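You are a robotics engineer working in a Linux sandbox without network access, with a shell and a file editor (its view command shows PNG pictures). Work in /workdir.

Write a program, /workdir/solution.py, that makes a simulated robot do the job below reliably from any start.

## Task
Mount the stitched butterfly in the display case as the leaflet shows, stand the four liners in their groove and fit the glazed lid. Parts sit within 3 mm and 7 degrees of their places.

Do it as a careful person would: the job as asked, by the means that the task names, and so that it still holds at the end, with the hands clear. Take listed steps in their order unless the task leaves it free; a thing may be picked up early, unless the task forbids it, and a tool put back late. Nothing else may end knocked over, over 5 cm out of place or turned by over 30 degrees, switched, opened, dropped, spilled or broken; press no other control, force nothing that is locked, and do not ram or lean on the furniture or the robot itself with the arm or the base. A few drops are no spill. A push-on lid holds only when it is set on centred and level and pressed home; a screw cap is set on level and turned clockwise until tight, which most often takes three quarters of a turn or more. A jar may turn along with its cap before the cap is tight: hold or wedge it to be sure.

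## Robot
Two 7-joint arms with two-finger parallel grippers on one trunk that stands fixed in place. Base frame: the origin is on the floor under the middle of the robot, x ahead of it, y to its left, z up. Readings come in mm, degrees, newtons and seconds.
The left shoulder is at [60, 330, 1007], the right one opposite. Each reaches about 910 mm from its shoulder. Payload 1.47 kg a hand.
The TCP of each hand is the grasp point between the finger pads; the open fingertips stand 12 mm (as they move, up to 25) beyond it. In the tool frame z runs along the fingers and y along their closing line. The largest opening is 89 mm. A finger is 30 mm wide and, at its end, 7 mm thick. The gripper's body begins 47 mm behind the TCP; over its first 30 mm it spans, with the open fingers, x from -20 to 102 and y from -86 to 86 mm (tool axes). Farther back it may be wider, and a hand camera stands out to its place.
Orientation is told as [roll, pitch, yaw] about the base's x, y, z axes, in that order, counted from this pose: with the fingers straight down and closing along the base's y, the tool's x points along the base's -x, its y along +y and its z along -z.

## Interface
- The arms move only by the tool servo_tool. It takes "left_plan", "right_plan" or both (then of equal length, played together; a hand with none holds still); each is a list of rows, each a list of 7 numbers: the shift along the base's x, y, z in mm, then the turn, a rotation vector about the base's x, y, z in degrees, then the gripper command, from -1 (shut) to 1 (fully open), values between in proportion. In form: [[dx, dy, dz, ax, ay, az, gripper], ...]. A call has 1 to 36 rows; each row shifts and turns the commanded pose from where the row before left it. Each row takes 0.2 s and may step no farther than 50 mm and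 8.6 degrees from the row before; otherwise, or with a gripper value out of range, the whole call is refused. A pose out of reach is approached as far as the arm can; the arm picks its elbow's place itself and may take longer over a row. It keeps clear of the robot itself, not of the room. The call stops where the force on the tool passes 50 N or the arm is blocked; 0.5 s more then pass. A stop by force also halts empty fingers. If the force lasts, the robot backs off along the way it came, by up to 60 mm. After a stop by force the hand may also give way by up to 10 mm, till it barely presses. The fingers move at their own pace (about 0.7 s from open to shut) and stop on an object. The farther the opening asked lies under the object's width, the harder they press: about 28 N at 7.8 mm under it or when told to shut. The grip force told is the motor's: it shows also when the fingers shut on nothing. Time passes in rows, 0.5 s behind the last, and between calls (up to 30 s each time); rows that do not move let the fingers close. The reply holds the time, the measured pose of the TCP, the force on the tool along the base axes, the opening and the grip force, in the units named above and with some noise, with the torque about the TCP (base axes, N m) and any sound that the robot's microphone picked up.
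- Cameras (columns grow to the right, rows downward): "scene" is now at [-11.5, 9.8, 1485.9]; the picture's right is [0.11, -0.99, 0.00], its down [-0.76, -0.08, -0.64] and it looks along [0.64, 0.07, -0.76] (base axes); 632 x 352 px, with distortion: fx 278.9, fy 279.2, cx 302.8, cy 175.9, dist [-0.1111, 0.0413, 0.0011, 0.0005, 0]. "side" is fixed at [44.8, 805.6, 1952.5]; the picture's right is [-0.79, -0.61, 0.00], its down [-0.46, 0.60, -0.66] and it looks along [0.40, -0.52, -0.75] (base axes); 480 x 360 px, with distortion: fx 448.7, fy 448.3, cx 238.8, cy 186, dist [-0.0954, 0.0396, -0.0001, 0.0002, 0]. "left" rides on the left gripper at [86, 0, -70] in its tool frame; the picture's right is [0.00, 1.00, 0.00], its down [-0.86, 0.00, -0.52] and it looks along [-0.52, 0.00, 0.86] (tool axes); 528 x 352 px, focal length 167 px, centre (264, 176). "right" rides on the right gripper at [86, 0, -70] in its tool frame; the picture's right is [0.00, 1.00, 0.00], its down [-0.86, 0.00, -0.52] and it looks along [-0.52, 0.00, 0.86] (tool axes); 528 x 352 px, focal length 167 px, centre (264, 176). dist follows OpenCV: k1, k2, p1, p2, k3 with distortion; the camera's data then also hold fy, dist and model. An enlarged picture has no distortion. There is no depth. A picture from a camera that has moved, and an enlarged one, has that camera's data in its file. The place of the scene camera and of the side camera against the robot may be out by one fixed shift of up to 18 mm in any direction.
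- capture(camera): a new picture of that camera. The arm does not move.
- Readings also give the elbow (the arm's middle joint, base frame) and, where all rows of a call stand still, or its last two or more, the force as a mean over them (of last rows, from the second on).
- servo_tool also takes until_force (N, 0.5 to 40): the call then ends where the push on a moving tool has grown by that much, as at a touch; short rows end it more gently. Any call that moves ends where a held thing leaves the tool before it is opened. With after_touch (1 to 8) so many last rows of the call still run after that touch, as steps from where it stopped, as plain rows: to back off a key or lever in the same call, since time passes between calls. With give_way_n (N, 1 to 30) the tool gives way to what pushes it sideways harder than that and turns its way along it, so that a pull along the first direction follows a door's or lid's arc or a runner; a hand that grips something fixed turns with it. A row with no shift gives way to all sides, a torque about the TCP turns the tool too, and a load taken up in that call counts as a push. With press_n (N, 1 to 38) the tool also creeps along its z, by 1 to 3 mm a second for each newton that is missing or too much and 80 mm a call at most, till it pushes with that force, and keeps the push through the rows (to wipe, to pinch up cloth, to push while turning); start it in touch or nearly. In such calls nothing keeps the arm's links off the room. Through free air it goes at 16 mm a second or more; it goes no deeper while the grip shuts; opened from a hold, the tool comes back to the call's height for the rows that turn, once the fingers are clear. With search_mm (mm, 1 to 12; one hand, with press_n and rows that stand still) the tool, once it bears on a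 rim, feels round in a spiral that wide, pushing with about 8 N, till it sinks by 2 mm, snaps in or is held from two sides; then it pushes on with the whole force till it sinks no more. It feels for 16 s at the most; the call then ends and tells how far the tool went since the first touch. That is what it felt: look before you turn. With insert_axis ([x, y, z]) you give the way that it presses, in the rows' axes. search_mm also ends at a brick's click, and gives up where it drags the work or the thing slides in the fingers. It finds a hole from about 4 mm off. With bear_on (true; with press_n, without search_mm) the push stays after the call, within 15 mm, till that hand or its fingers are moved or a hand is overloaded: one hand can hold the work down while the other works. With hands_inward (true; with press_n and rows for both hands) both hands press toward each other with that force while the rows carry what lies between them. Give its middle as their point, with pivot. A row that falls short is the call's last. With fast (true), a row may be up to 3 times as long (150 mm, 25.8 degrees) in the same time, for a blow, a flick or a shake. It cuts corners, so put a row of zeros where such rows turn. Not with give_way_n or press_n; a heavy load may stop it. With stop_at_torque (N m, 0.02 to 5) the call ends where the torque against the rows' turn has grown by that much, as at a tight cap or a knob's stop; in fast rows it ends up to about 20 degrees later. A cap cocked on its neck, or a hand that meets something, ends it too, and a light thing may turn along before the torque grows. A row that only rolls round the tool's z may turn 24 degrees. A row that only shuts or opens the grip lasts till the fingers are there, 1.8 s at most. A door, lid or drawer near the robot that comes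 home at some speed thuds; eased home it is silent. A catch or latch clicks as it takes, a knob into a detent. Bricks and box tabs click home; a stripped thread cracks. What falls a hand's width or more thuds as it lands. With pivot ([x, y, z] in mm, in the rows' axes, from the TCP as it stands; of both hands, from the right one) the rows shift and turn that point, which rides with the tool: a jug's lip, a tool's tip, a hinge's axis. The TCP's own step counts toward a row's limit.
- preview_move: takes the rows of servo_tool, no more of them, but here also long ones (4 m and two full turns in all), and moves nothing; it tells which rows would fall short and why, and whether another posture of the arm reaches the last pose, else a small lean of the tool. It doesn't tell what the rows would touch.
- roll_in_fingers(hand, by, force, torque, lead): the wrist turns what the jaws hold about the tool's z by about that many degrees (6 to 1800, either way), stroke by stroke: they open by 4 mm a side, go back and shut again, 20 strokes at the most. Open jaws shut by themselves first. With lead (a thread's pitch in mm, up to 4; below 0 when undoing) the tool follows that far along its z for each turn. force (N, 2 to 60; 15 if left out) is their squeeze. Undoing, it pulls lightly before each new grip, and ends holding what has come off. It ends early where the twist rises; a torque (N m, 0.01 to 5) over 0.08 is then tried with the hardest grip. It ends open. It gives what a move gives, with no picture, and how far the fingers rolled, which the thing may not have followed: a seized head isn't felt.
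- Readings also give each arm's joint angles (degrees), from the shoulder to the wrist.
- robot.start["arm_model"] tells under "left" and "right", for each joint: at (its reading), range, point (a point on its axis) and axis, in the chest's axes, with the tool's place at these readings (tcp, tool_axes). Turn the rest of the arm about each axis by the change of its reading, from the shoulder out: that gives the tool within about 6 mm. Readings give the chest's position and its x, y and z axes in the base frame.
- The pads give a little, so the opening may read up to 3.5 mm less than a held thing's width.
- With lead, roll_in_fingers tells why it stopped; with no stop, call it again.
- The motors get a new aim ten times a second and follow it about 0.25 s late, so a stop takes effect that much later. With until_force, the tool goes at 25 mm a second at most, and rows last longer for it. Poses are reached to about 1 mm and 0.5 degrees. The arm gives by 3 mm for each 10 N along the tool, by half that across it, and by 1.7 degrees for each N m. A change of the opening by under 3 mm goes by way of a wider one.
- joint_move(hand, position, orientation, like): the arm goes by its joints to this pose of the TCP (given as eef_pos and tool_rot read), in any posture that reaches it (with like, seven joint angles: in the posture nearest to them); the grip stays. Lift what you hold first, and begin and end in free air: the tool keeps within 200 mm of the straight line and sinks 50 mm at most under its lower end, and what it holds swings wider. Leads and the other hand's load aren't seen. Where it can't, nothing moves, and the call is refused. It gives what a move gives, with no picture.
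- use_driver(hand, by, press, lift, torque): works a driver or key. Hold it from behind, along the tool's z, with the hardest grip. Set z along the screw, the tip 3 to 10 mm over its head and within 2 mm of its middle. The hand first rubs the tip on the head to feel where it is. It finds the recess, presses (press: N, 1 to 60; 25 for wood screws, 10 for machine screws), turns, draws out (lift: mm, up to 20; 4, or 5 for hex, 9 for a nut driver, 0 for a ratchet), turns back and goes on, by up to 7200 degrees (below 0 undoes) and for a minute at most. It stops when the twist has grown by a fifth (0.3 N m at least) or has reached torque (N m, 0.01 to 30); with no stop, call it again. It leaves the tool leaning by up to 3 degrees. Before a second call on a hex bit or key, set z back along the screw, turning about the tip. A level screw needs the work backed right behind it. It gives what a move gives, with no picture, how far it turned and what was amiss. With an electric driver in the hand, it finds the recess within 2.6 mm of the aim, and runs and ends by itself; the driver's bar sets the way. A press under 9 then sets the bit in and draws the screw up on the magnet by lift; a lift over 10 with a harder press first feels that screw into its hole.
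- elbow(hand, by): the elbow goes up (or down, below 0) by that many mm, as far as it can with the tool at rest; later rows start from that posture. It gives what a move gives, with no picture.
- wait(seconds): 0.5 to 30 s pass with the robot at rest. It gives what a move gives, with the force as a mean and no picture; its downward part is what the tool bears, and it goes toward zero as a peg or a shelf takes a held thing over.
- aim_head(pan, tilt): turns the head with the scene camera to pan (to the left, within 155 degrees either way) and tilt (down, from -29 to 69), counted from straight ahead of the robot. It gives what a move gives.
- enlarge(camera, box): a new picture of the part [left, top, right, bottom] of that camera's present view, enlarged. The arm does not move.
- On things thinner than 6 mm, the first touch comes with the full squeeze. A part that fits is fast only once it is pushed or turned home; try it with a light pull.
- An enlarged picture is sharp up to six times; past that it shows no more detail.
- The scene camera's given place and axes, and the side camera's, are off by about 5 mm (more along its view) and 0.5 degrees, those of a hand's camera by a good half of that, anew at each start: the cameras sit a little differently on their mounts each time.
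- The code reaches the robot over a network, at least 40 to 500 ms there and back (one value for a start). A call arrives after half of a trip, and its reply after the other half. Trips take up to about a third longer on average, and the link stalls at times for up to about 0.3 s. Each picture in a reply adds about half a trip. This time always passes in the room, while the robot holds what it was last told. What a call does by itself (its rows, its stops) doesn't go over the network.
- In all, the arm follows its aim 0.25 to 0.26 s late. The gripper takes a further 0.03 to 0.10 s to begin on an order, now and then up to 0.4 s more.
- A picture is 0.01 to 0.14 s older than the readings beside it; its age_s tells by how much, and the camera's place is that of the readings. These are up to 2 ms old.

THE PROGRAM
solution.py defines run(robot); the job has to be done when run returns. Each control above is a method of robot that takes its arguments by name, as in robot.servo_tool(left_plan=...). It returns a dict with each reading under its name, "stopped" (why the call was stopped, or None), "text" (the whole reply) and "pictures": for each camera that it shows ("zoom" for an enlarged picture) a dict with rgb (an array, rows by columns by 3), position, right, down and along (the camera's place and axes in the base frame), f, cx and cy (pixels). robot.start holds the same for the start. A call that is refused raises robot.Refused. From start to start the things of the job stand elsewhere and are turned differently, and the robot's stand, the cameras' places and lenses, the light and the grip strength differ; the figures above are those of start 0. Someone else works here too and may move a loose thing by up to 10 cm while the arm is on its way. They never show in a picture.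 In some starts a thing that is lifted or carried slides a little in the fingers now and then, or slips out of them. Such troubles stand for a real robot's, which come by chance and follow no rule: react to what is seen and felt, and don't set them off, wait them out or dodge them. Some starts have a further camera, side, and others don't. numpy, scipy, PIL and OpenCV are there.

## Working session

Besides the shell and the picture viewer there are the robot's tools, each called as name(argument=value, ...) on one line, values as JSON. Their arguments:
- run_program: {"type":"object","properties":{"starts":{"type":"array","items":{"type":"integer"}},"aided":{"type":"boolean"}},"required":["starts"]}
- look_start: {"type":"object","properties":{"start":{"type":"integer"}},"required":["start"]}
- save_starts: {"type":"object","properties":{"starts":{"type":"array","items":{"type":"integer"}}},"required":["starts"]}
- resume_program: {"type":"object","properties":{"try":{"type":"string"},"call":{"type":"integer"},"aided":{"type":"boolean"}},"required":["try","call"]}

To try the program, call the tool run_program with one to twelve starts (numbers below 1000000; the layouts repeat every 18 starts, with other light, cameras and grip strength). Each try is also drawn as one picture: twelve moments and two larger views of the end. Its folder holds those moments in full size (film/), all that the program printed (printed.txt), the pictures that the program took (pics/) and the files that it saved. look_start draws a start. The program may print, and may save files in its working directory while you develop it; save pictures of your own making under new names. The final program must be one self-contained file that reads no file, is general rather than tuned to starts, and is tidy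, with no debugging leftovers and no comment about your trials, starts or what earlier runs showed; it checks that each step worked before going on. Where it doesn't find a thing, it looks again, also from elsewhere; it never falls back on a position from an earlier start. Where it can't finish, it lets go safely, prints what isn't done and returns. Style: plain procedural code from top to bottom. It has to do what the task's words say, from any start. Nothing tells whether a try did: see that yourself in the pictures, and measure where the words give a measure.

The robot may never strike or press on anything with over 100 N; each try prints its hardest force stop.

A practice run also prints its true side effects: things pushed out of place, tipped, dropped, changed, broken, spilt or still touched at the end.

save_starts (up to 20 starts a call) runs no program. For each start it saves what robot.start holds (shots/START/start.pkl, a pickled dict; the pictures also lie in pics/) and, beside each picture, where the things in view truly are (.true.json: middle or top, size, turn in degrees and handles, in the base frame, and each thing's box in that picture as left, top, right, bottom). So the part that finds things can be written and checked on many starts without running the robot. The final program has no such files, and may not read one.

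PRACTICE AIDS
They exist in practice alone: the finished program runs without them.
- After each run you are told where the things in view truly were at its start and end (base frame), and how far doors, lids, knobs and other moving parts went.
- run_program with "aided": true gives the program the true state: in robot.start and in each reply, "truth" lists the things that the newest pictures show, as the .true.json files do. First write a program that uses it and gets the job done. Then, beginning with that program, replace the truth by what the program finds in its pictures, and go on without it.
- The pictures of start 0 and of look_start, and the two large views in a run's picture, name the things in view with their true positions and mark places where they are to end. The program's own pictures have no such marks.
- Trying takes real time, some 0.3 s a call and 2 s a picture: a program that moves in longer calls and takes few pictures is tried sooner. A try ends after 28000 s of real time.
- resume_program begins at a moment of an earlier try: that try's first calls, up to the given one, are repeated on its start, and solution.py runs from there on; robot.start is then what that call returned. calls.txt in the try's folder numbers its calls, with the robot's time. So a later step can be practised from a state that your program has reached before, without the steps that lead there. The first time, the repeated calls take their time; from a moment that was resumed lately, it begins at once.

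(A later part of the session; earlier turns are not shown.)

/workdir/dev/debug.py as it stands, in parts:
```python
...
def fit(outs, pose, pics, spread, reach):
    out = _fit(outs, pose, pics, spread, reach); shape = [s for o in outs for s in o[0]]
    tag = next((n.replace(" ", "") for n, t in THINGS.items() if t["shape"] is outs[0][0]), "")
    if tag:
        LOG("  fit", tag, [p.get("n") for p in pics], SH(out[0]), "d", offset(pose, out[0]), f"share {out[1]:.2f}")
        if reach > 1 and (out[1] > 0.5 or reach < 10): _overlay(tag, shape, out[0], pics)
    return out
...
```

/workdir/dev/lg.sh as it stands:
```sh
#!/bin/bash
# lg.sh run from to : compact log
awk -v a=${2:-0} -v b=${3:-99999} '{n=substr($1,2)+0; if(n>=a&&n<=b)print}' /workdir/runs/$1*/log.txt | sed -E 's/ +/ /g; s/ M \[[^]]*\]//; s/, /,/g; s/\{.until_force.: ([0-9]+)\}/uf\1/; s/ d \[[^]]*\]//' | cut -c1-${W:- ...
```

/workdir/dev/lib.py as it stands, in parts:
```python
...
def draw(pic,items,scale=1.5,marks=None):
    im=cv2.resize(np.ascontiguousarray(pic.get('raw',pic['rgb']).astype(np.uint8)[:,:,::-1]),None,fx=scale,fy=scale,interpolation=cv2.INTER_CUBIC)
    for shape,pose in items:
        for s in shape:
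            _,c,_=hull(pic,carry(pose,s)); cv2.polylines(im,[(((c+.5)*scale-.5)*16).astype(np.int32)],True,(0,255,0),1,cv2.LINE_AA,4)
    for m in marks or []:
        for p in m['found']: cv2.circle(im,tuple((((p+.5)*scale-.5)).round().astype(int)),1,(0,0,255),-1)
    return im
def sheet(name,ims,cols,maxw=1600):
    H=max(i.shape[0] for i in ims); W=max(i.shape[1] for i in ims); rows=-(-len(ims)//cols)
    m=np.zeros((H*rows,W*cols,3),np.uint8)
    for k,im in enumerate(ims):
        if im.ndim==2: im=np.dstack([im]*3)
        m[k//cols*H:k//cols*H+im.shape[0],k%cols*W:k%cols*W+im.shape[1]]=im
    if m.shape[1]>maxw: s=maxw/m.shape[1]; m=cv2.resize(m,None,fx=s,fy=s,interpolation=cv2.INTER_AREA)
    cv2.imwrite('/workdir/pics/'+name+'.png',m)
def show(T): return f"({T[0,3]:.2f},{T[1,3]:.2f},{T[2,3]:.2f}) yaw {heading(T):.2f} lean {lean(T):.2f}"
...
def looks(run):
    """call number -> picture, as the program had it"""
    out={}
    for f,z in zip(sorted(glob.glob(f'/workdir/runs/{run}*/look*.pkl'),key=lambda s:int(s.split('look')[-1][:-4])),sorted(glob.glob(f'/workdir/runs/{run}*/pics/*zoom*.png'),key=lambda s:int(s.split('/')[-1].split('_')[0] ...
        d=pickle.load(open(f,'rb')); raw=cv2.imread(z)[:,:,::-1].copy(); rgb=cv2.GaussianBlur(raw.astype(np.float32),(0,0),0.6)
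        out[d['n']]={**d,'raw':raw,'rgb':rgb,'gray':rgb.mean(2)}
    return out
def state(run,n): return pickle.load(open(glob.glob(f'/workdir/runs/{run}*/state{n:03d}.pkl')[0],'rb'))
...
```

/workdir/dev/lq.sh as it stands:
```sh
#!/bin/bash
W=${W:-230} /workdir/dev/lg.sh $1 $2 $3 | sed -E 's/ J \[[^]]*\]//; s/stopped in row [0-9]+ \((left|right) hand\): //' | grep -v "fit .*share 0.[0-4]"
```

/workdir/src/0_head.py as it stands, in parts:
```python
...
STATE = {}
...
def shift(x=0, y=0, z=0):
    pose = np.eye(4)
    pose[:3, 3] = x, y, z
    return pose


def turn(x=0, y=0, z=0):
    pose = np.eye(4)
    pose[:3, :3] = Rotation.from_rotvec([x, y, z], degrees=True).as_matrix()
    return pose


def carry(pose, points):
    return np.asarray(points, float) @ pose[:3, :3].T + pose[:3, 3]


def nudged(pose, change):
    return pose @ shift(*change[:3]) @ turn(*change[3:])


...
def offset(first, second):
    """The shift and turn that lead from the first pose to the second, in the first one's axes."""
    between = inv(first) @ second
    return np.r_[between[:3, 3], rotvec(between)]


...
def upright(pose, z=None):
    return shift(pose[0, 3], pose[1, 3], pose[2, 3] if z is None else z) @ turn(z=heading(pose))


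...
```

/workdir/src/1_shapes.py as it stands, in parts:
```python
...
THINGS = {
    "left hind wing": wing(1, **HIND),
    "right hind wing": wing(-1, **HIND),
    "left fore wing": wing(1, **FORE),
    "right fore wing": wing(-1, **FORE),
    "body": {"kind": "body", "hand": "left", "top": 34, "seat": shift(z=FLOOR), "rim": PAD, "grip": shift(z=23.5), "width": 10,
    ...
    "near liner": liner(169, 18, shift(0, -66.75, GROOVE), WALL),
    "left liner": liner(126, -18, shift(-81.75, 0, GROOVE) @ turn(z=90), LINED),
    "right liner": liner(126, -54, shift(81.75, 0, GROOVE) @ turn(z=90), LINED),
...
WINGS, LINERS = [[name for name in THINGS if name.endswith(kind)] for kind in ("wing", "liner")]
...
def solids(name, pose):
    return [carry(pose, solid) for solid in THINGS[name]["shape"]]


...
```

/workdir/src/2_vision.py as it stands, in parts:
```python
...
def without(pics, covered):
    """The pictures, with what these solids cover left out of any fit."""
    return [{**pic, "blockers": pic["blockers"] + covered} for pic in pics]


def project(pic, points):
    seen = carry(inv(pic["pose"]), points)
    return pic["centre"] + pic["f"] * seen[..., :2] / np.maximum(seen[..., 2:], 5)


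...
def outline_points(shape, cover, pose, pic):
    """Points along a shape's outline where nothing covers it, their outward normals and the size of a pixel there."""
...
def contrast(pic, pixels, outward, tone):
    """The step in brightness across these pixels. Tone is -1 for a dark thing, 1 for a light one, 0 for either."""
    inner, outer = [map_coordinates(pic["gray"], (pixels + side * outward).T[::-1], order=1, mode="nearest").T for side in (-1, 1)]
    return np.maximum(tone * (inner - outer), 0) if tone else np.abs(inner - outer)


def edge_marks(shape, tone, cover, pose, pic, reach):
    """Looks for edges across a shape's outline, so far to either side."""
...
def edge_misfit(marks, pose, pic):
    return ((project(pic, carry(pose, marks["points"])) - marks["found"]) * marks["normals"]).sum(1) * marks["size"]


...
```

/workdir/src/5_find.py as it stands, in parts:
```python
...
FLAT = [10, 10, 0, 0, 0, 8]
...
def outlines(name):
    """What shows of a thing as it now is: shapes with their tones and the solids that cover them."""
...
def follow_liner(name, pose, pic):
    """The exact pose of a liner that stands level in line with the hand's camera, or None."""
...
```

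```bash
cd /workdir/dev; grep "fit case" /workdir/runs/026_start306/log.txt | awk '{print $1,$5,$NF}' | sed -n '/\[3[5-9]/,/\[44/p' | tr '\n' ';'; python3 - <<'E'
from lib import *
L=looks('026_start306'); st=state('026_start306',405); STATE.update(st)
ims=[draw(L[k],[(THINGS['case']['shape'][:4],st['at']['case'])],1) for k in (396,)]
print([k for k in L if 380<k<430])
ims+=[draw(L[k],[],1) for k in (396,)]
L=looks('026_start311')
print([k for k in L if 330<k<380])
ims+=[draw(L[k],[],1) for k in (335,338,346,349)]
sheet('c',ims,2,1100)
E
```

```text
[353] (596.6,5.3,739.8|-92.0,0.0) 0.90;[353] (606.4,4.9,739.8|-92.0,0.0) 0.52;[353] (584.0,5.7,739.8|-92.0,0.0) 0.42;[353] (596.4,-5.1,739.8|-91.8,0.0) 0.61;[353] (597.1,15.3,739.8|-91.8,0.0) 0.51;[355] (596.5,5.5,739.8|-92.0,0.0) 0.90;[355] (605.9,5.2,739.8|-92.0,0.0) 0.53;[355] (587.2,5.9,739.8|-92.0,0.0) 0.44;[355] (596.2,-4.8,739.8|-91.9,0.0) 0.63;[355] (596.8,15.1,739.8|-91.9,0.0) 0.50;[367] (596.7,5.9,739.8|-92.0,0.0) 0.92;[372] (596.9,5.9,739.8|-92.0,0.0) 0.95;[382] (598.0,4.4,739.8|-92.0,0.0) 0.68;[382] (607.8,4.1,739.8|-92.1,0.0) 0.59;[382] (590.1,4.8,739.8|-92.0,0.0) 0.67;[382] (596.6,-5.6,739.8|-91.8,0.0) 0.43;[382] (597.7,13.4,739.8|-91.4,0.0) 0.39;[384] (597.1,4.6,739.8|-91.9,0.0) 0.85;[384] (607.1,4.3,739.8|-92.1,0.0) 0.61;[384] (589.3,4.9,739.8|-92.0,0.0) 0.68;[384] (596.5,-5.5,739.8|-91.7,0.0) 0.60;[384] (597.2,14.1,739.8|-91.6,0.0) 0.46;[396] (596.5,4.1,739.8|-92.3,0.0) 0.52;[396] (605.5,3.3,739.8|-91.3,0.0) 0.34;[396] (587.5,4.1,739.8|-91.3,0.0) 0.43;[396] (595.7,-5.3,739.8|-92.7,0.0) 0.36;[396] (596.3,12.7,739.8|-92.6,0.0) 0.50;[405] (596.1,4.0,739.8|-91.9,0.0) 0.93;[421] (596.4,3.9,739.8|-92.2,0.0) 0.67;[421] (603.6,3.8,739.8|-92.2,0.0) 0.42;[421] (589.8,3.9,739.8|-91.4,0.0) 0.45;[421] (595.9,-5.6,739.8|-92.4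,0.0) 0.40;[421] (595.1,12.8,739.8|-91.9,0.0) 0.60;[426] (596.5,3.9,739.8|-92.0,0.0) 0.64;[426] (604.6,3.4,739.8|-91.5,0.0) 0.45;[426] (589.2,3.9,739.8|-91.4,0.0) 0.41;[426] (595.5,-4.9,739.8|-92.8,0.0) 0.38;[426] (596.8,12.7,739.8|-92.1,0.0) 0.51;[437] (596.6,3.8,739.8|-92.6,0.0) 0.60;[437] (604.4,4.1,739.8|-92.6,0.0) 0.33;[437] (588.9,4.5,739.8|-91.8,0.0) 0.32;[437] (596.3,-2.8,739.8|-92.7,0.0) 0.34;[437] (595.8,13.4,739.8|-92.1,0.0) 0.42;[439] (596.9,3.8,739.8|-92.5,0.0) 0.60;[439] (604.6,4.0,739.8|-92.7,0.0) 0.31;[439] (588.7,4.6,739.8|-91.7,0.0) 0.29;[439] (596.5,-3.3,739.8|-92.7,0.0) 0.41;[439] (597.0,13.3,739.8|-92.7,0.0) 0.40;[451] (595.8,4.5,739.8|-91.7,0.0) 0.70;[451] (606.8,4.5,739.8|-92.3,0.0) 0.39;[451] (590.4,5.0,739.8|-92.2,0.0) 0.41;[451] (595.5,-3.3,739.8|-91.7,0.0) 0.49;[451] (596.2,14.3,739.8|-91.6,0.0) 0.46;[455] (596.1,4.6,739.8|-91.6,0.0) 0.65;[455] (607.6,4.5,739.8|-92.2,0.0) 0.35;[455] (594.5,4.8,739.8|-92.2,0.0) 0.87;[455] (595.6,-5.2,739.8|-91.6,0.0) 0.40;[455] (596.7,14.8,739.8|-91.7,0.0) 0.54;[466] (596.5,4.5,739.8|-91.7,0.0) 0.70;[466] (605.2,4.4,739.8|-91.9,0.0) 0.43;[466] (590.7,4.9,739.8|-92.1,0.0) 0.31;[466] (595.9,-1.2,739.8|-91.8,0.0) 0.55;[466] (597.2,12.7,739.8|-91.6,0.0) 0.50;[468] (596.9,4.4,739.8|-92.0,0.0) 0.78;[468] (605.6,4.2,739.8|-92.0,0.0) 0.36;[468] (591.4,4.7,739.8|-92.1,0.0) 0.28;[468] (595.8,-0.2,739.8|-91.8,0.0) 0.57;[468] (597.3,13.3,739.8|-91.7,0.0) 0.47;[472] (596.9,4.2,739.8|-92.1,0.0) 0.96;[476] (597.5,4.3,739.8|-92.1,0.0) 0.99;[478] (597.6,4.3,739.8|-92.1,0.0) 0.99;[479] (597.5,4.3,739.8|-92.1,0.0) 0.99;[481] (597.5,4.3,739.8|-92.1,0.0) 0.99;[482] (597.5,4.3,739.8|-92.1,0.0) 0.99;[484] (597.5,4.3,739.8|-92.1,0.0) 0.99;[485] (597.5,4.3,739.8|-92.1,0.0) 0.99;[487] (597.5,4.3,739.8|-92.1,0.0) 0.99;[488] (597.5,4.3,739.8|-92.1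,0.0) 0.99;[490] (597.5,4.3,739.8|-92.1,0.0) 0.99;[507] 505] 0.96;[527] 526] 1.00;[530] 528] 1.00;[382, 383, 384, 386, 388, 396, 405, 407, 409, 411, 421, 425, 426]
[335, 338, 339, 346, 349, 350, 357, 360, 361, 369, 373, 374]
```

View /workdir/pics/c.png

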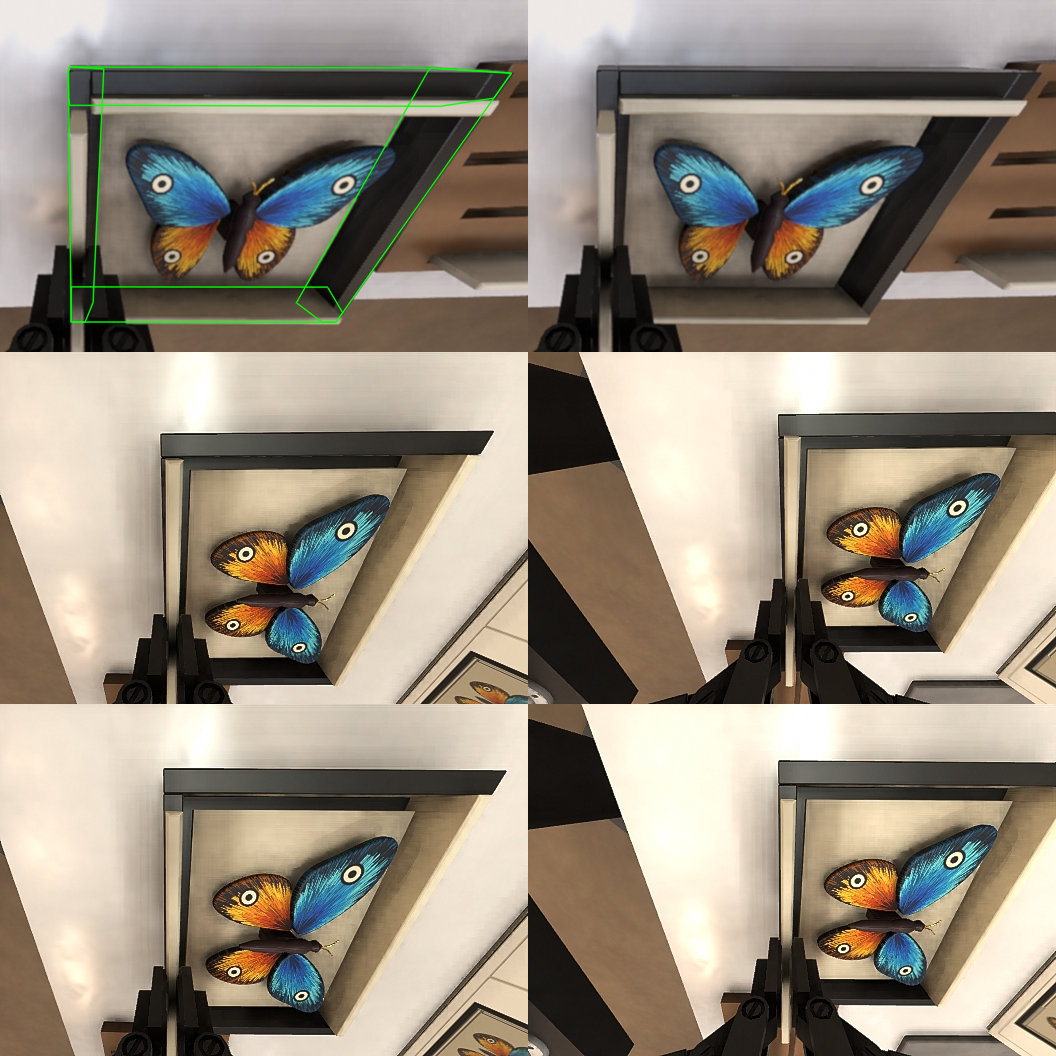

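```bash
cd /workdir/dev; python3 - <<'E'
from lib import *
L=looks('026_start311')
ims=[]
for k in (335,338,349,360):
    im=L[k]['raw'][40:160,130:330] if k==335 else L[k]['raw'][40:160,170:370]
    ims.append(cv2.resize(im[:,:,::-1],None,fx=2.7,fy=2.7,interpolation=cv2.INTER_CUBIC))
L=looks('026_start306'); st=state('026_start306',405); STATE.update(st)
p=L[396]; case=st['at']['case']
hand=p['hand']; 
p2=without([p],solids('left liner',hand@shift(0,0.3,-52.8)@turn(z=90)))[0]
m=edge_marks(*outlines('case')[0],case,p2,1); e=edge_misfit(m,case,p2)
pts,_,_=outline_points(outlines('case')[0][0],outlines('case')[0][2],case,p2)
im=draw(p,[],1)
for q in project(p,carry(case,pts)): cv2.circle(im,tuple(np.int32(q.round())),2,(0,0,255),-1)
for q,ok in zip(project(p,carry(case,m['points'])),np.abs(e)<0.35+m['size']/2): cv2.circle(im,tuple(np.int32(q.round())),2,(0,255,0) if ok else (0,255,255),-1)
ims.append(im); print(len(pts),len(e),e.round(1),m['size'].round(1))
sheet('c',ims,2,1100)
E
```

```text
144 138 [-0.8 -0.8 -0.8 -0.8 -0.7 -0.6 -0.5 -0.4 -0.4 -0.3 -0.2 -0.2 -0.2 -0.1 -0.1 -0.  -0.   0.   0.   0.   0.  -0.  -0.1 -0.1 -0.  -1.  -0.9 -0.9 -0.9 -0.9 -0.9
 -0.9 -0.8 -0.8 -0.8 -0.9 -0.8 -0.8 -0.9 -0.9 -0.9 -0.9 -0.9 -0.9 -0.8 -0.8 -0.7 -0.7 -0.6 -0.6 -0.6 -0.7 -0.6  1.1  1.   0.9  0.7  0.4  0.2  0.  -0.1  0.
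 -0.1  0.  -0.1 -0.  -0.   0.1  0.   0.1  0.1  0.1 -0.3 -0.2 -0.1 -0.  -0.   0.   0.   0.   0.  -0.  -0.1 -0.1 -0.  -1.  -1.1 -1.1 -1.1 -1.1  0.7  0.5 -0.8
 -0.8 -0.8 -0.8 -0.8 -0.8 -0.8 -0.7 -0.9 -1.1 -1.3 -1.3 -0.5 -0.4 -0.4 -0.3 -0.6 -0.5  0.7  0.8  0.8  0.9  0.8  0.9  1.   0.9  0.9  0.9  1.   0.9  1.   1.
  1.1  1.1 -1.  -0.9 -0.8 -0.7 -0.6  1.1  1.   0.9  0.7  0.4  0.2  0. ] [0.4 0.4 0.4 0.4 0.5 0.5 0.5 0.5 0.5 0.5 0.4 0.4 0.4 0.4 0.4 0.4 0.5 0.5 0.5 0.5 0.5 0.5 0.5 0.5 0.5 0.5 0.5 0.5 0.5 0.5 0.5 0.5 0.5 0.5 0.5 0.5 0.5 0.5 0.5
 0.5 0.5 0.5 0.5 0.5 0.5 0.5 0.5 0.5 0.5 0.5 0.5 0.5 0.5 0.5 0.5 0.5 0.5 0.5 0.4 0.4 0.5 0.5 0.6 0.6 0.6 0.6 0.6 0.6 0.6 0.6 0.6 0.7 0.5 0.4 0.4 0.4 0.5 0.5
 0.5 0.5 0.5 0.5 0.5 0.5 0.5 0.5 0.5 0.5 0.5 0.5 0.5 0.5 0.4 0.5 0.5 0.5 0.5 0.5 0.5 0.5 0.5 0.6 0.6 0.6 0.6 0.6 0.7 0.7 0.7 0.7 0.7 0.7 0.7 0.7 0.7 0.7 0.7
 0.6 0.6 0.6 0.6 0.5 0.5 0.5 0.5 0.5 0.5 0.5 0.5 0.5 0.5 0.5 0.5 0.5 0.5 0.5 0.4 0.4]
```

View /workdir/pics/c.png

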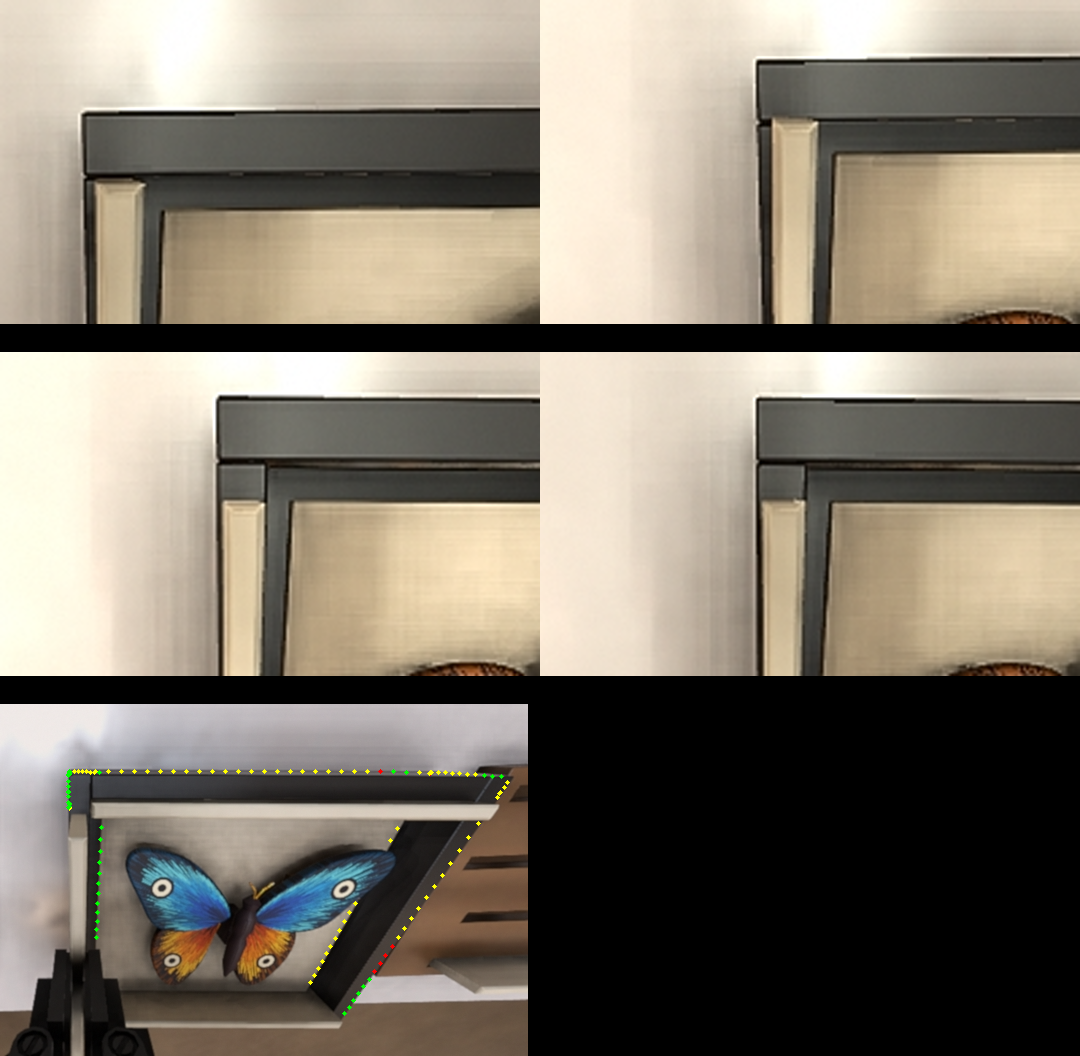

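```bash
cd /workdir/dev; grep "fit " /workdir/runs/026_start311/log.txt | sed -n '/^\[31[0-9]/,/^\[42/p' | awk '$NF>0.6 {print $1,$3,$5,$NF}' | tr '\n' ';'; echo; W=200 ./lq.sh 026_start311 393 425 | grep -v "fit "| head -40; grep -A1 "> sight_in\|^\[.*\] *\[" /workdir/runs/026_start306/log.txt | head
```

```text
[311] case (538.8,-107.1,740.0|-90.2,0.0) 0.93;[321] case (539.8,-108.6,740.0|-90.4,0.0) 0.90;[321] case (539.7,-118.5,740.0|-90.3,0.0) 0.69;[322] farliner (607.0,-109.1,744.5|-90.1,0.0) 0.94;[323] case (539.8,-108.6,740.0|-90.4,0.0) 0.89;[323] case (539.8,-118.4,740.0|-90.3,0.0) 0.70;[325] block (457.8,-321.5,740.0|-92.0,0.0) 1.00;[327] nearliner (475.7,-321.6,744.5|-91.8,0.3) 0.87;[335] case (540.2,-109.3,740.0|-90.4,0.0) 0.96;[339] case (540.5,-109.5,740.0|-90.4,0.0) 0.97;[346] case (540.3,-109.3,740.0|-90.4,0.0) 0.98;[350] case (540.5,-109.5,740.0|-90.4,0.0) 0.98;[357] case (540.5,-109.6,740.0|-90.3,0.0) 0.97;[361] case (540.4,-108.8,740.0|-90.7,0.0) 0.98;[369] case (540.5,-109.1,740.0|-90.5,0.0) 0.96;[374] case (540.5,-107.9,740.0|-91.0,0.0) 0.99;[387] case (540.7,-107.5,740.0|-91.0,0.0) 0.97;[403] case (541.2,-108.0,740.0|-91.0,0.0) 0.97;[408] case (541.2,-107.9,740.0|-91.1,0.0) 0.97;[418] case (540.2,-108.7,740.0|-91.2,0.0) 0.95;[419] nearliner (472.8,-107.3,744.5|-91.0,0.0) 1.00;[420] case (540.3,-108.7,740.0|-91.2,0.0) 0.95;
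[393] < find_loose_liner (475.1,-324.5,749.0|87.9,3.3) 
[393] > pick_up near liner
[393] > plan_pick near liner
[393] < plan_pick [right,[[(0.0,0.0,52.7|-90.0,0.0),6]]] 
[393] > take_hold near liner right (0.0,0.0,52.7|-90.0,0.0) 6 False
[394] . r 5 [ 5.7 12.9 -47. ] g15 (478.0,-318.8,856.8|-2.2,3.4) F [-0.6,-0.2,0.2] w 14.5 0.0
[395] . r 6 [ -1. -1.7 -30.2] g15 (476.0,-320.5,826.3|-2.2,3.3) F [0.4,-0.4,-0.4] w 14.5 0.1
[396] . r 8 [ 0.4 -1.3 -24.6] g15 uf5 (477.0,-322.2,801.8|-2.2,3.3) F [0.5,-0.1,-0.3] w 14.5 0.0
[397] . r 3 [0. 0. 0.] g0 (476.9,-322.3,801.8|-2.2,2.9) F [-1.0,0.1,0.4] w 6.0 27.3
[397] < take_hold True 
[398] . r 5 [ 0. 0. 14.] g0 (477.0,-322.3,816.6|-2.2,2.9) F [0.1,-0.2,-0.1] w 6.0 27.0
[399] . r 1 [0. 0. 0.] g0 (477.0,-322.2,816.4|-2.2,2.9) F [0.7,-0.2,0.4] w 6.0 27.0
[400] . r 4 [ 0. 0. 50.] g0 (477.2,-322.4,865.7|-2.2,2.9) F [0.1,0.6,-0.1] w 6.0 27.2
[400] < pick_up [right,(0.0,0.5,-52.8|90.0,0.0)] 
[400] > insert near liner right (0.0,0.5,-52.8|90.0,0.0)
[400] > gauge near liner right (0.0,0.5,-52.8|90.0,0.0) (0.0,-75.0,32.0|0.0,0.0)
[400] > hover near liner right (0.0,0.5,-52.8|90.0,0.0) (0.0,-75.0,32.0|0.0,0.0)
[401] . r 25 [-11.5 216.7 -32.9] g0 (465.3,-105.8,833.2|179.4,0.3) F [-0.3,0.0,-0.4] w 6.0 27.1
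[402] . r 1 [0. 0. 0.] g0 (465.3,-105.9,833.3|179.4,0.3) F [-0.1,0.4,-0.8] w 6.0 26.9
[403] < hover (0.0,0.5,-52.8|90.0,0.0) [ 0. 0.53 -52.83 -0. -0. 90. ]
[404] . r 3 [ 1. -0.2 -0.5] g0 (466.8,-105.9,832.6|178.9,0.2) F [0.5,0.9,0.1] w 6.0 27.3
[405] . r 10 [ 0. 0. -20.] g0 uf8 (467.3,-106.1,824.3|178.9,0.3) F [0.5,-0.8,1.3] w 6.0 27.0 TOUCH
[406] . r 1 [0. 0. 0.] g0 (466.5,-106.1,824.7|178.9,0.1) F [0.0,-0.5,1.5] w 6.0 27.2
[409] . r 1 [0. 0. 3.] g0 (466.9,-106.2,826.9|178.9,0.2) F [-0.1,0.5,0.5] w 6.0 27.8
[409] < gauge (-0.9,0.4,-52.7|89.7,0.1) [ -0.86 0.43 -52.7 -0.08 -0.08 89.74]
[409] > insert_liner near liner right (-0.9,0.4,-52.7|89.7,0.1) 0
[410] . r 4 [8.1 0.2 3.3] g0 (474.9,-105.8,830.6|179.3,2.0) F [-0.4,-0.4,0.3] w 6.0 27.4
[411] . r 19 [ -2.1 -1.6 -20.9] g0 uf5 (472.3,-107.1,809.0|179.1,0.2) F [0.8,-0.4,0.1] w 6.0 27.6
[412] . r 11 [ 0. 0. -15.8] g0 uf20 (473.0,-106.6,797.1|179.0,0.2) F [-2.6,-0.7,7.4] w 6.0 26.9
[412] < insert_liner True 
[412] < insert True 
[413] . r 3 [0. 0. 0.] g11 (473.0,-106.7,797.1|179.0,0.2) F [-0.4,0.8,0.1] w 10.9 0.0
[414] . r 5 [ 0. 0. 35.] g11 (472.4,-107.1,829.0|179.0,0.3) F [-0.1,0.5,-0.3] w 10.9 0.2
[414] > press_home near liner right
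[414] > feel right (474.4,-106.6,781.5|179.0,0.0) 15 9
[415] . r 2 [ 2. 0.5 -11.9] g0 (474.1,-106.7,816.8|179.0,0.2) F [-0.4,0.0,-0.8] w 0.3 23.4
[416] . r 15 [ 0.3 0.1 -27.2] g0 uf15 (475.6,-106.2,806.2|179.0,0.3) F [0.6,0.0,0.7] w 0.3 22.7 TOUCH
[416] < feel 0.40 
[417] . r 3 [ 0. 0. 35.] g0 (473.9,-107.2,841.6|178.9,0.3) F [-0.1,-0.4,0.7] w 0.3 22.6
[417] < press_home True 
[23]  > slide lid [right] [[(-50.0,-75.5,43.8|90.0,0.0),9],[(-50.0,-75.5,43.8|-90.0,0.0),9],[(0.0,-75.5,43.8|90.0,0.0),9]] [(623.0,-448.6,739.8|-154.7,0.0)]
[23]   > take_hold lid right (-50.0,-75.5,43.8|90.0,0.0) 9
--
[33]  > slide block [right] [[(0.0,-18.0,54.7|90.0,0.0),6],[(0.0,-18.0,54.7|-90.0,0.0),6]] [(609.5,24.2,739.8|-89.6,0.0),(609.5,-210.3,739.8|-89.6,0.0)]
[33]   > take_hold block right (0.0,-18.0,54.7|90.0,0.0) 6
--
[43]  > slide case [right] [[(-50.0,-75.0,46.8|90.0,0.0),10],[(-50.0,-75.0,46.8|-90.0,0.0),10],[(0.0,-75.0,46.8|90.0,0.0),10]] [(771.9,8.0,739.8|-92.0,0.0),(591.9,8.0,739.8|-92.0,0.0)]
[43]   > take_hold case right (50.0,-75.0,46.8|90.0,0.0) 10
```

```bash
cd /workdir/dev; python3 - <<'E'
from lib import *
L=looks('026_start311'); st=state('026_start311',387); STATE.update(st)
print(st['mount'])
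name='near liner'; ims=[]
for k,held in ((338,shift(0,0.2,-53.2)@turn(z=-90)),(349,shift(0.5,6.7,-52.7)@turn(z=-90.4))):
    pic=L[k]; pose=upright(pic['hand']@held,740+32)
    print(show(pic['hand']),show(pic['pose']),show(pose))
    slides = np.arange(-10, 10, 0.1)
    end = np.sign(carry(inv(pose), pic["pose"][:3, 3])[0]) * THINGS[name]["length"] / 2
    upper, lower = [project(pic, carry(pose, [[[end + slide, y, z] for y in (-1.5, 0, 1.5)] for slide in slides])) for z in (36, 1)]
    edges = [upper, np.where(lower[..., 1:] < upper[..., 1:], lower, upper)]
    cs=[contrast(pic, pixels, np.array([0, -1.2]), 1).mean(1) for pixels in edges]
    print(end,[slides[c.argmax()] for c in cs],[c.max() for c in cs],upper[100],lower[100])
    r=follow_liner(name,pose,pic); print(offset(pic['hand'],r))
    im=draw(pic,[([THINGS[name]['strip']],pose),(THINGS['case']['shape'][:4],shift(540.4,-109.4,740)@turn(z=-90.4))],2.7)
    ims.append(im[100:430,450:1000])
sheet('c',ims,2,1100)
E
```

```text
{'left': array([-1.58,  3.  , -7.46,  0.24, -0.01, -0.3 ]), 'right': array([-1.14,  0.89, -1.74,  0.03, -0.14,  0.03]), 'scene': array([ -4.22,  10.81, -27.43,   0.25,  -0.11,  -0.79])}
(466.41,-107.15,824.87) yaw -0.65 lean 0.18 (466.16,-21.05,896.04) yaw -0.95 lean 148.79 (466.51,-107.08,772.00) yaw -90.65 lean 0.00
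-84.5 [np.float64(0.39999999999996305), np.float64(1.0999999999999606)] [np.float32(57.375183), np.float32(55.77359)] [[259.51  83.56]
 [263.61  83.55]
 [267.71  83.54]] [[259.64  82.18]
 [262.59  82.17]
 [265.53  82.16]]
[ -0.32  -0.2  -52.87   0.03   0.2  -90.31]
(465.61,-114.48,825.31) yaw 0.15 lean 0.20 (464.15,-28.77,896.95) yaw -0.15 lean 149.09 (466.19,-107.63,772.00) yaw -90.25 lean 0.00
-84.5 [np.float64(2.4999999999999556), np.float64(2.4999999999999556)] [np.float32(77.64264), np.float32(77.64264)] [[258.27  73.07]
 [262.39  73.1 ]
 [266.52  73.12]] [[257.54  78.33]
 [260.47  78.35]
 [263.4   78.36]]
[ -0.27   4.2  -53.32  -0.21  -0.04 -90.37]
```

View /workdir/pics/c.png

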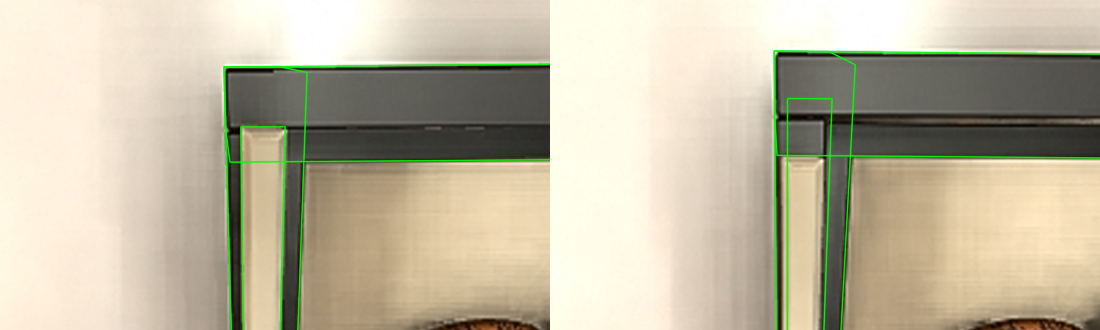

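```bash
cd /workdir/dev; cat > v11.py <<'E'
from lib import *
import re
def liner_cases(run):
    L=looks(run); txt=open(glob.glob(f'/workdir/runs/{run}*/log.txt')[0]).read().split('\n'); name=None; out=[]
    for i,l in enumerate(txt):
        m=re.match(r'\[(\d+)\] *> gauge (\w+ \w+) (left|right)',l)
        if m: name=m[2] if m[2] in LINERS else None
        if '> gauge body' in l: name=None
        m=re.match(r'\[(\d+)\] *< hover \(.*\) \[(.*)\]',l)
        if m and name:
            n=int(m[1]); held=nudged(np.eye(4),np.array(m[2].split(),float)); k=min([k for k in L if k>n],default=None)
            g=next((x for x in txt[i:i+40] if '< gauge' in x),'')
            if k and '[' in g[6:]: out.append((name,k,L[k],held,np.array(g.split('[')[-1][:-1].split(),float)))
    return out
def ends(name,pose,pic,mode):
    slides = np.arange(-10, 10, 0.1)
    end = np.sign(carry(inv(pose), pic["pose"][:3, 3])[0]) * THINGS[name]["length"] / 2
    upper, lower = [project(pic, carry(pose, [[[end + slide, y, z] for y in (-1.5, 0, 1.5)] for slide in slides])) for z in (36, 1)]
    edges = [upper, np.where(lower[..., 1:] < upper[..., 1:], lower, upper)]
    c=lambda px,d: contrast(pic, px, np.array([0, -d]), 1).mean(1)
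    if mode==0: steps = sum(np.sqrt(c(p,1.2)) for p in edges)
    if mode==1: steps = sum((c(p,1.2)*c(p,4))**.25 for p in edges)
    if mode==2: steps = sum(np.sqrt(np.minimum(c(p,1.2),c(p,4))) for p in edges)
    b=steps.argmax(); rival=steps[np.abs(slides-slides[b])>1.5].max()
    return slides[b],steps[b],rival
if __name__=='__main__' or 1:
  for run in sorted(os.path.basename(r) for p in ('021','023','024','026') for r in glob.glob(f'/workdir/runs/{p}_*')):
    row=[]
    for name,k,pic,held,got in liner_cases(run):
        pose=upright(pic['hand']@held,772); r=[ends(name,pose,pic,m) for m in range(3)]
        flag=max(abs(r[0][0]-x[0]) for x in r)>0.7
        row.append((k,name[0],[f'{a:.1f}/{b:.0f}/{c/b:.2f}' for a,b,c in r],flag,r))
    print(run,len(row),'min step',np.min([[x[1] for x in r[4]] for r in row],0).round(1),'max rival',np.max([[x[2]/x[1] for x in r[4]] for r in row],0).round(2),[r[:3] for r in row if r[3]])
E
python3 - < v11.py
```

```text
021_start108 5 min step [7.6 9.2 7.6] max rival [0.75 0.74 0.75] [(277, 'f', ['-1.4/13/0.71', '-0.5/15/0.68', '-1.4/13/0.71'])]
021_start120 8 min step [8.6 9.9 8.6] max rival [0.91 0.88 0.91] [(397, 'r', ['-0.2/9/0.91', '-1.5/10/0.88', '-0.2/9/0.91'])]
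021_start122 7 min step [7. 9. 7.] max rival [0.92 0.81 0.92] []
021_start124 4 min step [ 8.8 10.6  8.8] max rival [0.78 0.71 0.76] []
023_start22 4 min step [ 8.5 10.8  8.5] max rival [0.73 0.68 0.73] []Traceback (most recent call last):
  File "<stdin>", line 33, in <module>
    return _wrapreduction(a, np.minimum, 'min', axis, None, out,
                          keepdims=keepdims, initial=initial, where=where)
    return ufunc.reduce(obj, axis, dtype, out, **passkwargs)
           ~~~~~~~~~~~~^^^^^^^^^^^^^^^^^^^^^^^^^^^^^^^^^^^^^
ValueError: zero-size array to reduction operation minimum which has no identity
```

```bash
cd /workdir/dev; sed -i "s/^    print(run,len(row)/    if row: print(run,len(row)/" v11.py; python3 - < v11.py | cut -c1-420
```

```text
021_start108 5 min step [7.6 9.2 7.6] max rival [0.75 0.74 0.75] [(277, 'f', ['-1.4/13/0.71', '-0.5/15/0.68', '-1.4/13/0.71'])]
021_start120 8 min step [8.6 9.9 8.6] max rival [0.91 0.88 0.91] [(397, 'r', ['-0.2/9/0.91', '-1.5/10/0.88', '-0.2/9/0.91'])]
021_start122 7 min step [7. 9. 7.] max rival [0.92 0.81 0.92] []
021_start124 4 min step [ 8.8 10.6  8.8] max rival [0.78 0.71 0.76] []
023_start22 4 min step [ 8.5 10.8  8.5] max rival [0.73 0.68 0.73] []
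023_start29 2 min step [12.4 15.6 12.4] max rival [0.85 0.85 0.85] []
024_start201 4 min step [7.5 9.4 7.5] max rival [0.88 0.76 0.88] []
024_start205 4 min step [ 8.9 10.   8.9] max rival [0.83 0.75 0.76] []
024_start210 4 min step [ 7.9 10.   7.9] max rival [0.8  0.73 0.8 ] []
024_start213 4 min step [6.5 8.7 6.5] max rival [0.91 0.76 0.83] []
026_start302 4 min step [7.6 9.5 7.6] max rival [0.99 0.81 0.91] [(350, 'f', ['-2.5/12/0.99', '0.8/15/0.76', '0.4/12/0.91'])]
026_start303 4 min step [ 8.3 10.3  8.3] max rival [0.77 0.72 0.77] []
026_start304 4 min step [7.9 9.8 7.9] max rival [0.77 0.72 0.77] []
026_start305 5 min step [ 8.5 10.6  8.5] max rival [0.78 0.75 0.78] []
026_start306 4 min step [ 8.5 10.4  8.5] max rival [0.72 0.73 0.72] []
026_start307 4 min step [7.4 9.4 7.4] max rival [0.87 0.77 0.87] []
026_start309 4 min step [7.3 9.3 7.3] max rival [0.94 0.83 0.92] []
026_start311 8 min step [ 8.2 10.1  8.2] max rival [0.99 0.76 0.87] [(349, 'n', ['2.4/18/0.96', '6.9/18/0.62', '6.9/17/0.60']), (360, 'n', ['0.9/16/0.89', '5.2/16/0.68', '5.2/14/0.77']), (373, 'n', ['-0.7/15/0.99', '5.0/15/0.61', '4.9/13/0.59'])]
```

```bash
cd /workdir/dev; sed -i "s/^if __name__=='__main__' or 1:/if 'ALL' in os.environ:/" v11.py; (cat v11.py; cat <<'E'
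ims=[]
for run,kk in (('021_start108',277),('021_start120',397),('026_start302',350),('024_start213',None),('026_start309',None),('021_start122',None)):
    cs=liner_cases(run)
    if kk is None: kk=max(cs,key=lambda c:(lambda r:r[2]/r[1])(ends(c[0],upright(c[2]['hand']@c[3],772),c[2],1)))[1]
    name,k,pic,held,got=[c for c in cs if c[1]==kk][0]
    pose=upright(pic['hand']@held,772); end=np.sign(carry(inv(pose), pic["pose"][:3, 3])[0]) * THINGS[name]["length"] / 2
    c=np.int32(project(pic,carry(pose,[end,0,36]))); S=4
    im=cv2.resize(pic['raw'][max(c[1]-45,0):c[1]+35,c[0]-45:c[0]+45,::-1],None,fx=S,fy=S,interpolation=cv2.INTER_CUBIC)
    for m,col,dx in ((0,(0,0,255),-3),(1,(0,255,0),3)):
        s=ends(name,pose,pic,m)[0]
        for z in (36,1):
            q=(project(pic,carry(pose,[end+s,dx/2,z]))-[c[0]-45,max(c[1]-45,0)]+.5)*S
            cv2.circle(im,tuple(np.int32(q)),3 if z==36 else 2,col,-1)
    cv2.putText(im,f'{run[4:]} {k} {name}',(4,14),0,.5,(255,0,0),1); ims.append(im)
sheet('c',ims,3,1100)
E
) | python3 -
```

```text
(no output)
```

View /workdir/pics/c.png

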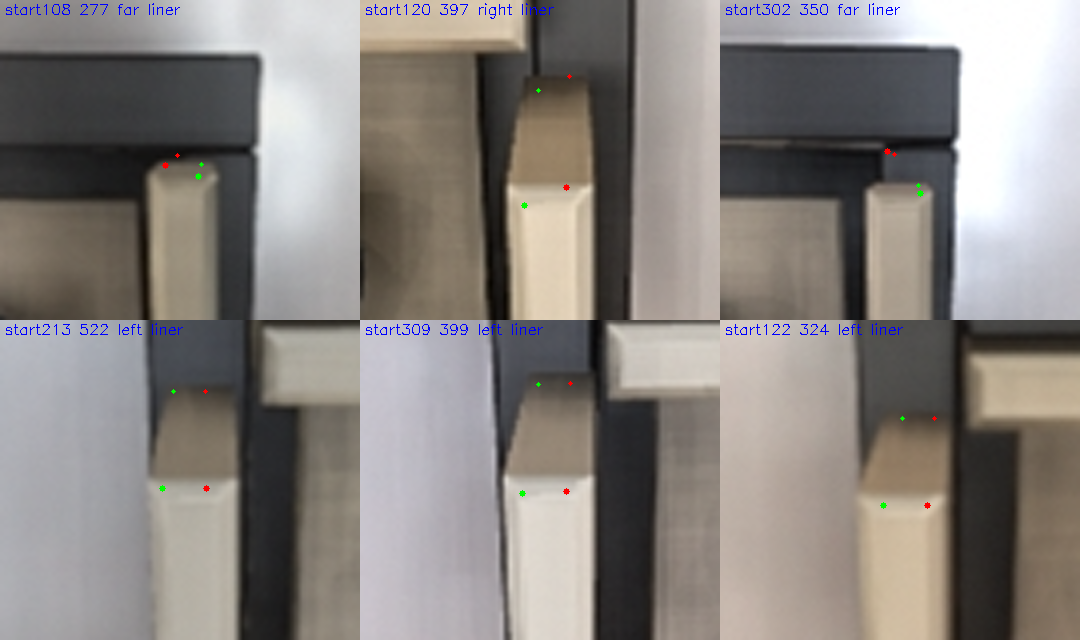

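```bash
cd /workdir/dev; sed -i "s/slides\[b\])>1.5/slides[b])>2.5/" v11.py; ALL=1 python3 - < v11.py | cut -c1-85 | awk '{print $1,$(NF-5),$(NF-4),$(NF-3),$(NF-2),$(NF-1),$NF}' | tr '\n' ';'
cat > v12.py <<'E'
from lib import *
import re, multiprocessing as mp
def share_of(outs,pose,pics,tol):
    marks=[(edge_marks(*o,pose,p,1),p) for o in outs for p in pics]
    return [sum((np.abs(edge_misfit(m,pose,p))<t+m['size']/2).sum() for m,p in marks)/max(20,sum(m['sought'] for m,_ in marks)) for t in tol]
def one(run):
    L=looks(run); txt=open(glob.glob(f'/workdir/runs/{run}*/log.txt')[0]).read().split('\n')
    STATE.update(table=740,mounted=[],at={}); name=None; held=None; done=set(); res=[]; seated=False
    for l in txt:
        m=re.match(r'\[(\d+)\] > (mount (.*)|look_over|put_back)',l)
        if m:
            if name and name not in STATE['mounted']: STATE['mounted'].append(name)
            name=m[3]; held=None
        m=re.search(r'< pick_up \[\w+,\((.*),(.*),(.*)\|(.*),',l)
        if m: held=shift(*map(float,m.groups()[:3]))@turn(z=float(m[4]))
        if '< insert ' in l: seated='True' in l; held=None
        m=re.match(r'\[(\d+)\] *fit case \[(\d+)\] \((.*),(.*),(.*)\|(.*),.*share (.*)',l)
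        if m and name in LINERS and int(m[2]) not in done:
            k=int(m[2]); done.add(k); pose=shift(*map(float,m.groups()[2:5]))@turn(z=float(m[6])); p=L[k]
            if 'hand' not in p: continue
            pics=without([p],solids(name,p['hand']@held if held is not None else pose@THINGS[name]['seat']))
            o=outlines('case'); tol=(0.35,0.7,1.0)
            t=share_of(o,pose,pics,tol); w=[]
            for a in ((0,9),(0,-9),(9,0),(-9,0)):
                q,_=fit(o,pose@shift(*a),pics,FLAT,4)
                if norm(offset(pose,q)[:2])>3: w.append(share_of(o,q,pics,tol))
            res.append((k,t,np.max(w,0) if w else np.zeros(3)))
    return run,res
runs=sorted(os.path.basename(r) for p in ('021','026') for r in glob.glob(f'/workdir/runs/{p}_*'))
with mp.get_context('fork').Pool(4) as P:
    for run,res in P.map(one,runs):
        T=np.array([r[1] for r in res]); W=np.array([r[2] for r in res])
        print(run,len(res),'true min',T.min(0),'wrong max',W.max(0),'min margin',(T-W).min(0))
E
echo; time python3 - < v12.py
```

```text
021_start108 [0.75 0.69 0.75] [(277, 'f', ['-1.4/1;021_start120 [0.82 0.69 0.64] [(397, 'r', ['-0.2/9;021_start122 max rival [0.92 0.81 0.92] [];021_start124 max rival [0.78 0.71 0.76] [];023_start22 rival [0.7 0.65 0.7 ] [];023_start29 max rival [0.49 0.58 0.49] [];024_start201 max rival [0.88 0.76 0.88] [];024_start205 max rival [0.83 0.75 0.76] [];024_start210 max rival [0.63 0.63 0.62] [];024_start213 max rival [0.83 0.76 0.83] [];026_start302 [0.99 0.76 0.91] [(350, 'f', ['-2.5/1;026_start303 max rival [0.77 0.72 0.77] [];026_start304 max rival [0.77 0.72 0.77] [];026_start305 max rival [0.77 0.74 0.74] [];026_start306 max rival [0.72 0.69 0.72] [];026_start307 max rival [0.87 0.77 0.87] [];026_start309 max rival [0.94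 0.83 0.92] [];026_start311 [0.99 0.76 0.87] [(349, 'n', ['2.4;
021_start108 15 true min [0.62 0.8  0.87] wrong max [0.68 0.81 0.83] min margin [-0.    0.18  0.17]
021_start120 20 true min [0.74 0.8  0.9 ] wrong max [0.81 0.95 0.95] min margin [0.01 0.05 0.04]
021_start122 18 true min [0.67 0.82 0.84] wrong max [0.87 0.89 0.91] min margin [0.11 0.11 0.09]
021_start124 12 true min [0.75 0.88 0.88] wrong max [0.81 0.85 0.85] min margin [0.1  0.09 0.09]
026_start302 17 true min [0.75 0.87 0.87] wrong max [0.77 0.85 0.88] min margin [0.09 0.11 0.1 ]
026_start303 16 true min [0.78 0.87 0.95] wrong max [0.77 0.8  0.84] min margin [0.07 0.17 0.16]
026_start304 17 true min [0.59 0.8  0.87] wrong max [0.72 0.79 0.83] min margin [0.08 0.17 0.14]
026_start305 17 true min [0.61 0.8  0.9 ] wrong max [0.77 0.78 0.86] min margin [0.05 0.11 0.13]
026_start306 18 true min [0.53 0.74 0.89] wrong max [0.76 0.83 0.86] min margin [0.02 0.02 0.14]
026_start307 16 true min [0.7  0.91 0.92] wrong max [0.79 0.84 0.85] min margin [0.04 0.11 0.12]
026_start309 18 true min [0.61 0.7  0.88] wrong max [0.73 0.85 0.89] min margin [0.02 0.01 0.07]
026_start311 25 true min [0.71 0.79 0.9 ] wrong max [0.79 0.87 0.9 ] min margin [0.07 0.11 0.1 ]
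real	1m30.939s
user	2m46.197s
sys	0m6.106s
```

```bash
cd /workdir/dev; python3 - <<'E'
s=open('v12.py').read()
a=s.index('def share_of'); b=s.index('def one')
s=s[:a]+'''def share_of(outs,pose,pics,tol):
    hits=np.zeros((2,2)); sought=np.zeros(2)
    for o in outs:
        for p in pics:
            _,n,_=outline_points(o[0],o[2],pose,p); m=edge_marks(*o,pose,p,1); e=np.abs(edge_misfit(m,pose,p))-m['size']/2
            sought+=np.bincount(np.abs(n).argmax(1),minlength=2)
            for j,t in enumerate((0.35,1.0)): hits[j]+=np.bincount(np.abs(m['normals'][e<t]).argmax(1),minlength=2)
    g=hits/np.maximum(sought,5)
    return [g[0].min(),g[1].min(),g[1].mean()]
'''+s[b:]
open('v13.py','w').write(s)
E
python3 - < v13.py
```

```text
021_start108 15 true min [0.51 0.69 0.85] wrong max [0.59 0.63 0.8 ] min margin [-0.05  0.2   0.13]
021_start120 20 true min [0.68 0.85 0.91] wrong max [0.78 0.9  0.94] min margin [-0.    0.1   0.06]
021_start122 18 true min [0.58 0.72 0.86] wrong max [0.64 0.82 0.91] min margin [0.07 0.18 0.09]
021_start124 12 true min [0.64 0.78 0.87] wrong max [0.62 0.74 0.82] min margin [0.13 0.09 0.1 ]
026_start302 17 true min [0.61 0.81 0.87] wrong max [0.6  0.65 0.81] min margin [0.06 0.25 0.14]
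026_start303 16 true min [0.65 0.9  0.94] wrong max [0.59 0.76 0.83] min margin [0.08 0.24 0.17]
026_start304 17 true min [0.38 0.78 0.87] wrong max [0.58 0.69 0.81] min margin [-0.07  0.2   0.13]
026_start305 17 true min [0.54 0.87 0.9 ] wrong max [0.57 0.62 0.77] min margin [-0.03  0.28  0.13]
026_start306 18 true min [0.46 0.75 0.87] wrong max [0.61 0.66 0.81] min margin [0.04 0.26 0.15]
026_start307 16 true min [0.62 0.91 0.92] wrong max [0.7  0.7  0.82] min margin [0.08 0.22 0.14]
026_start309 18 true min [0.42 0.72 0.86] wrong max [0.65 0.84 0.86] min margin [-0.14  0.1   0.11]
026_start311 25 true min [0.56 0.8  0.89] wrong max [0.74 0.74 0.83] min margin [0.06 0.2  0.17]
```

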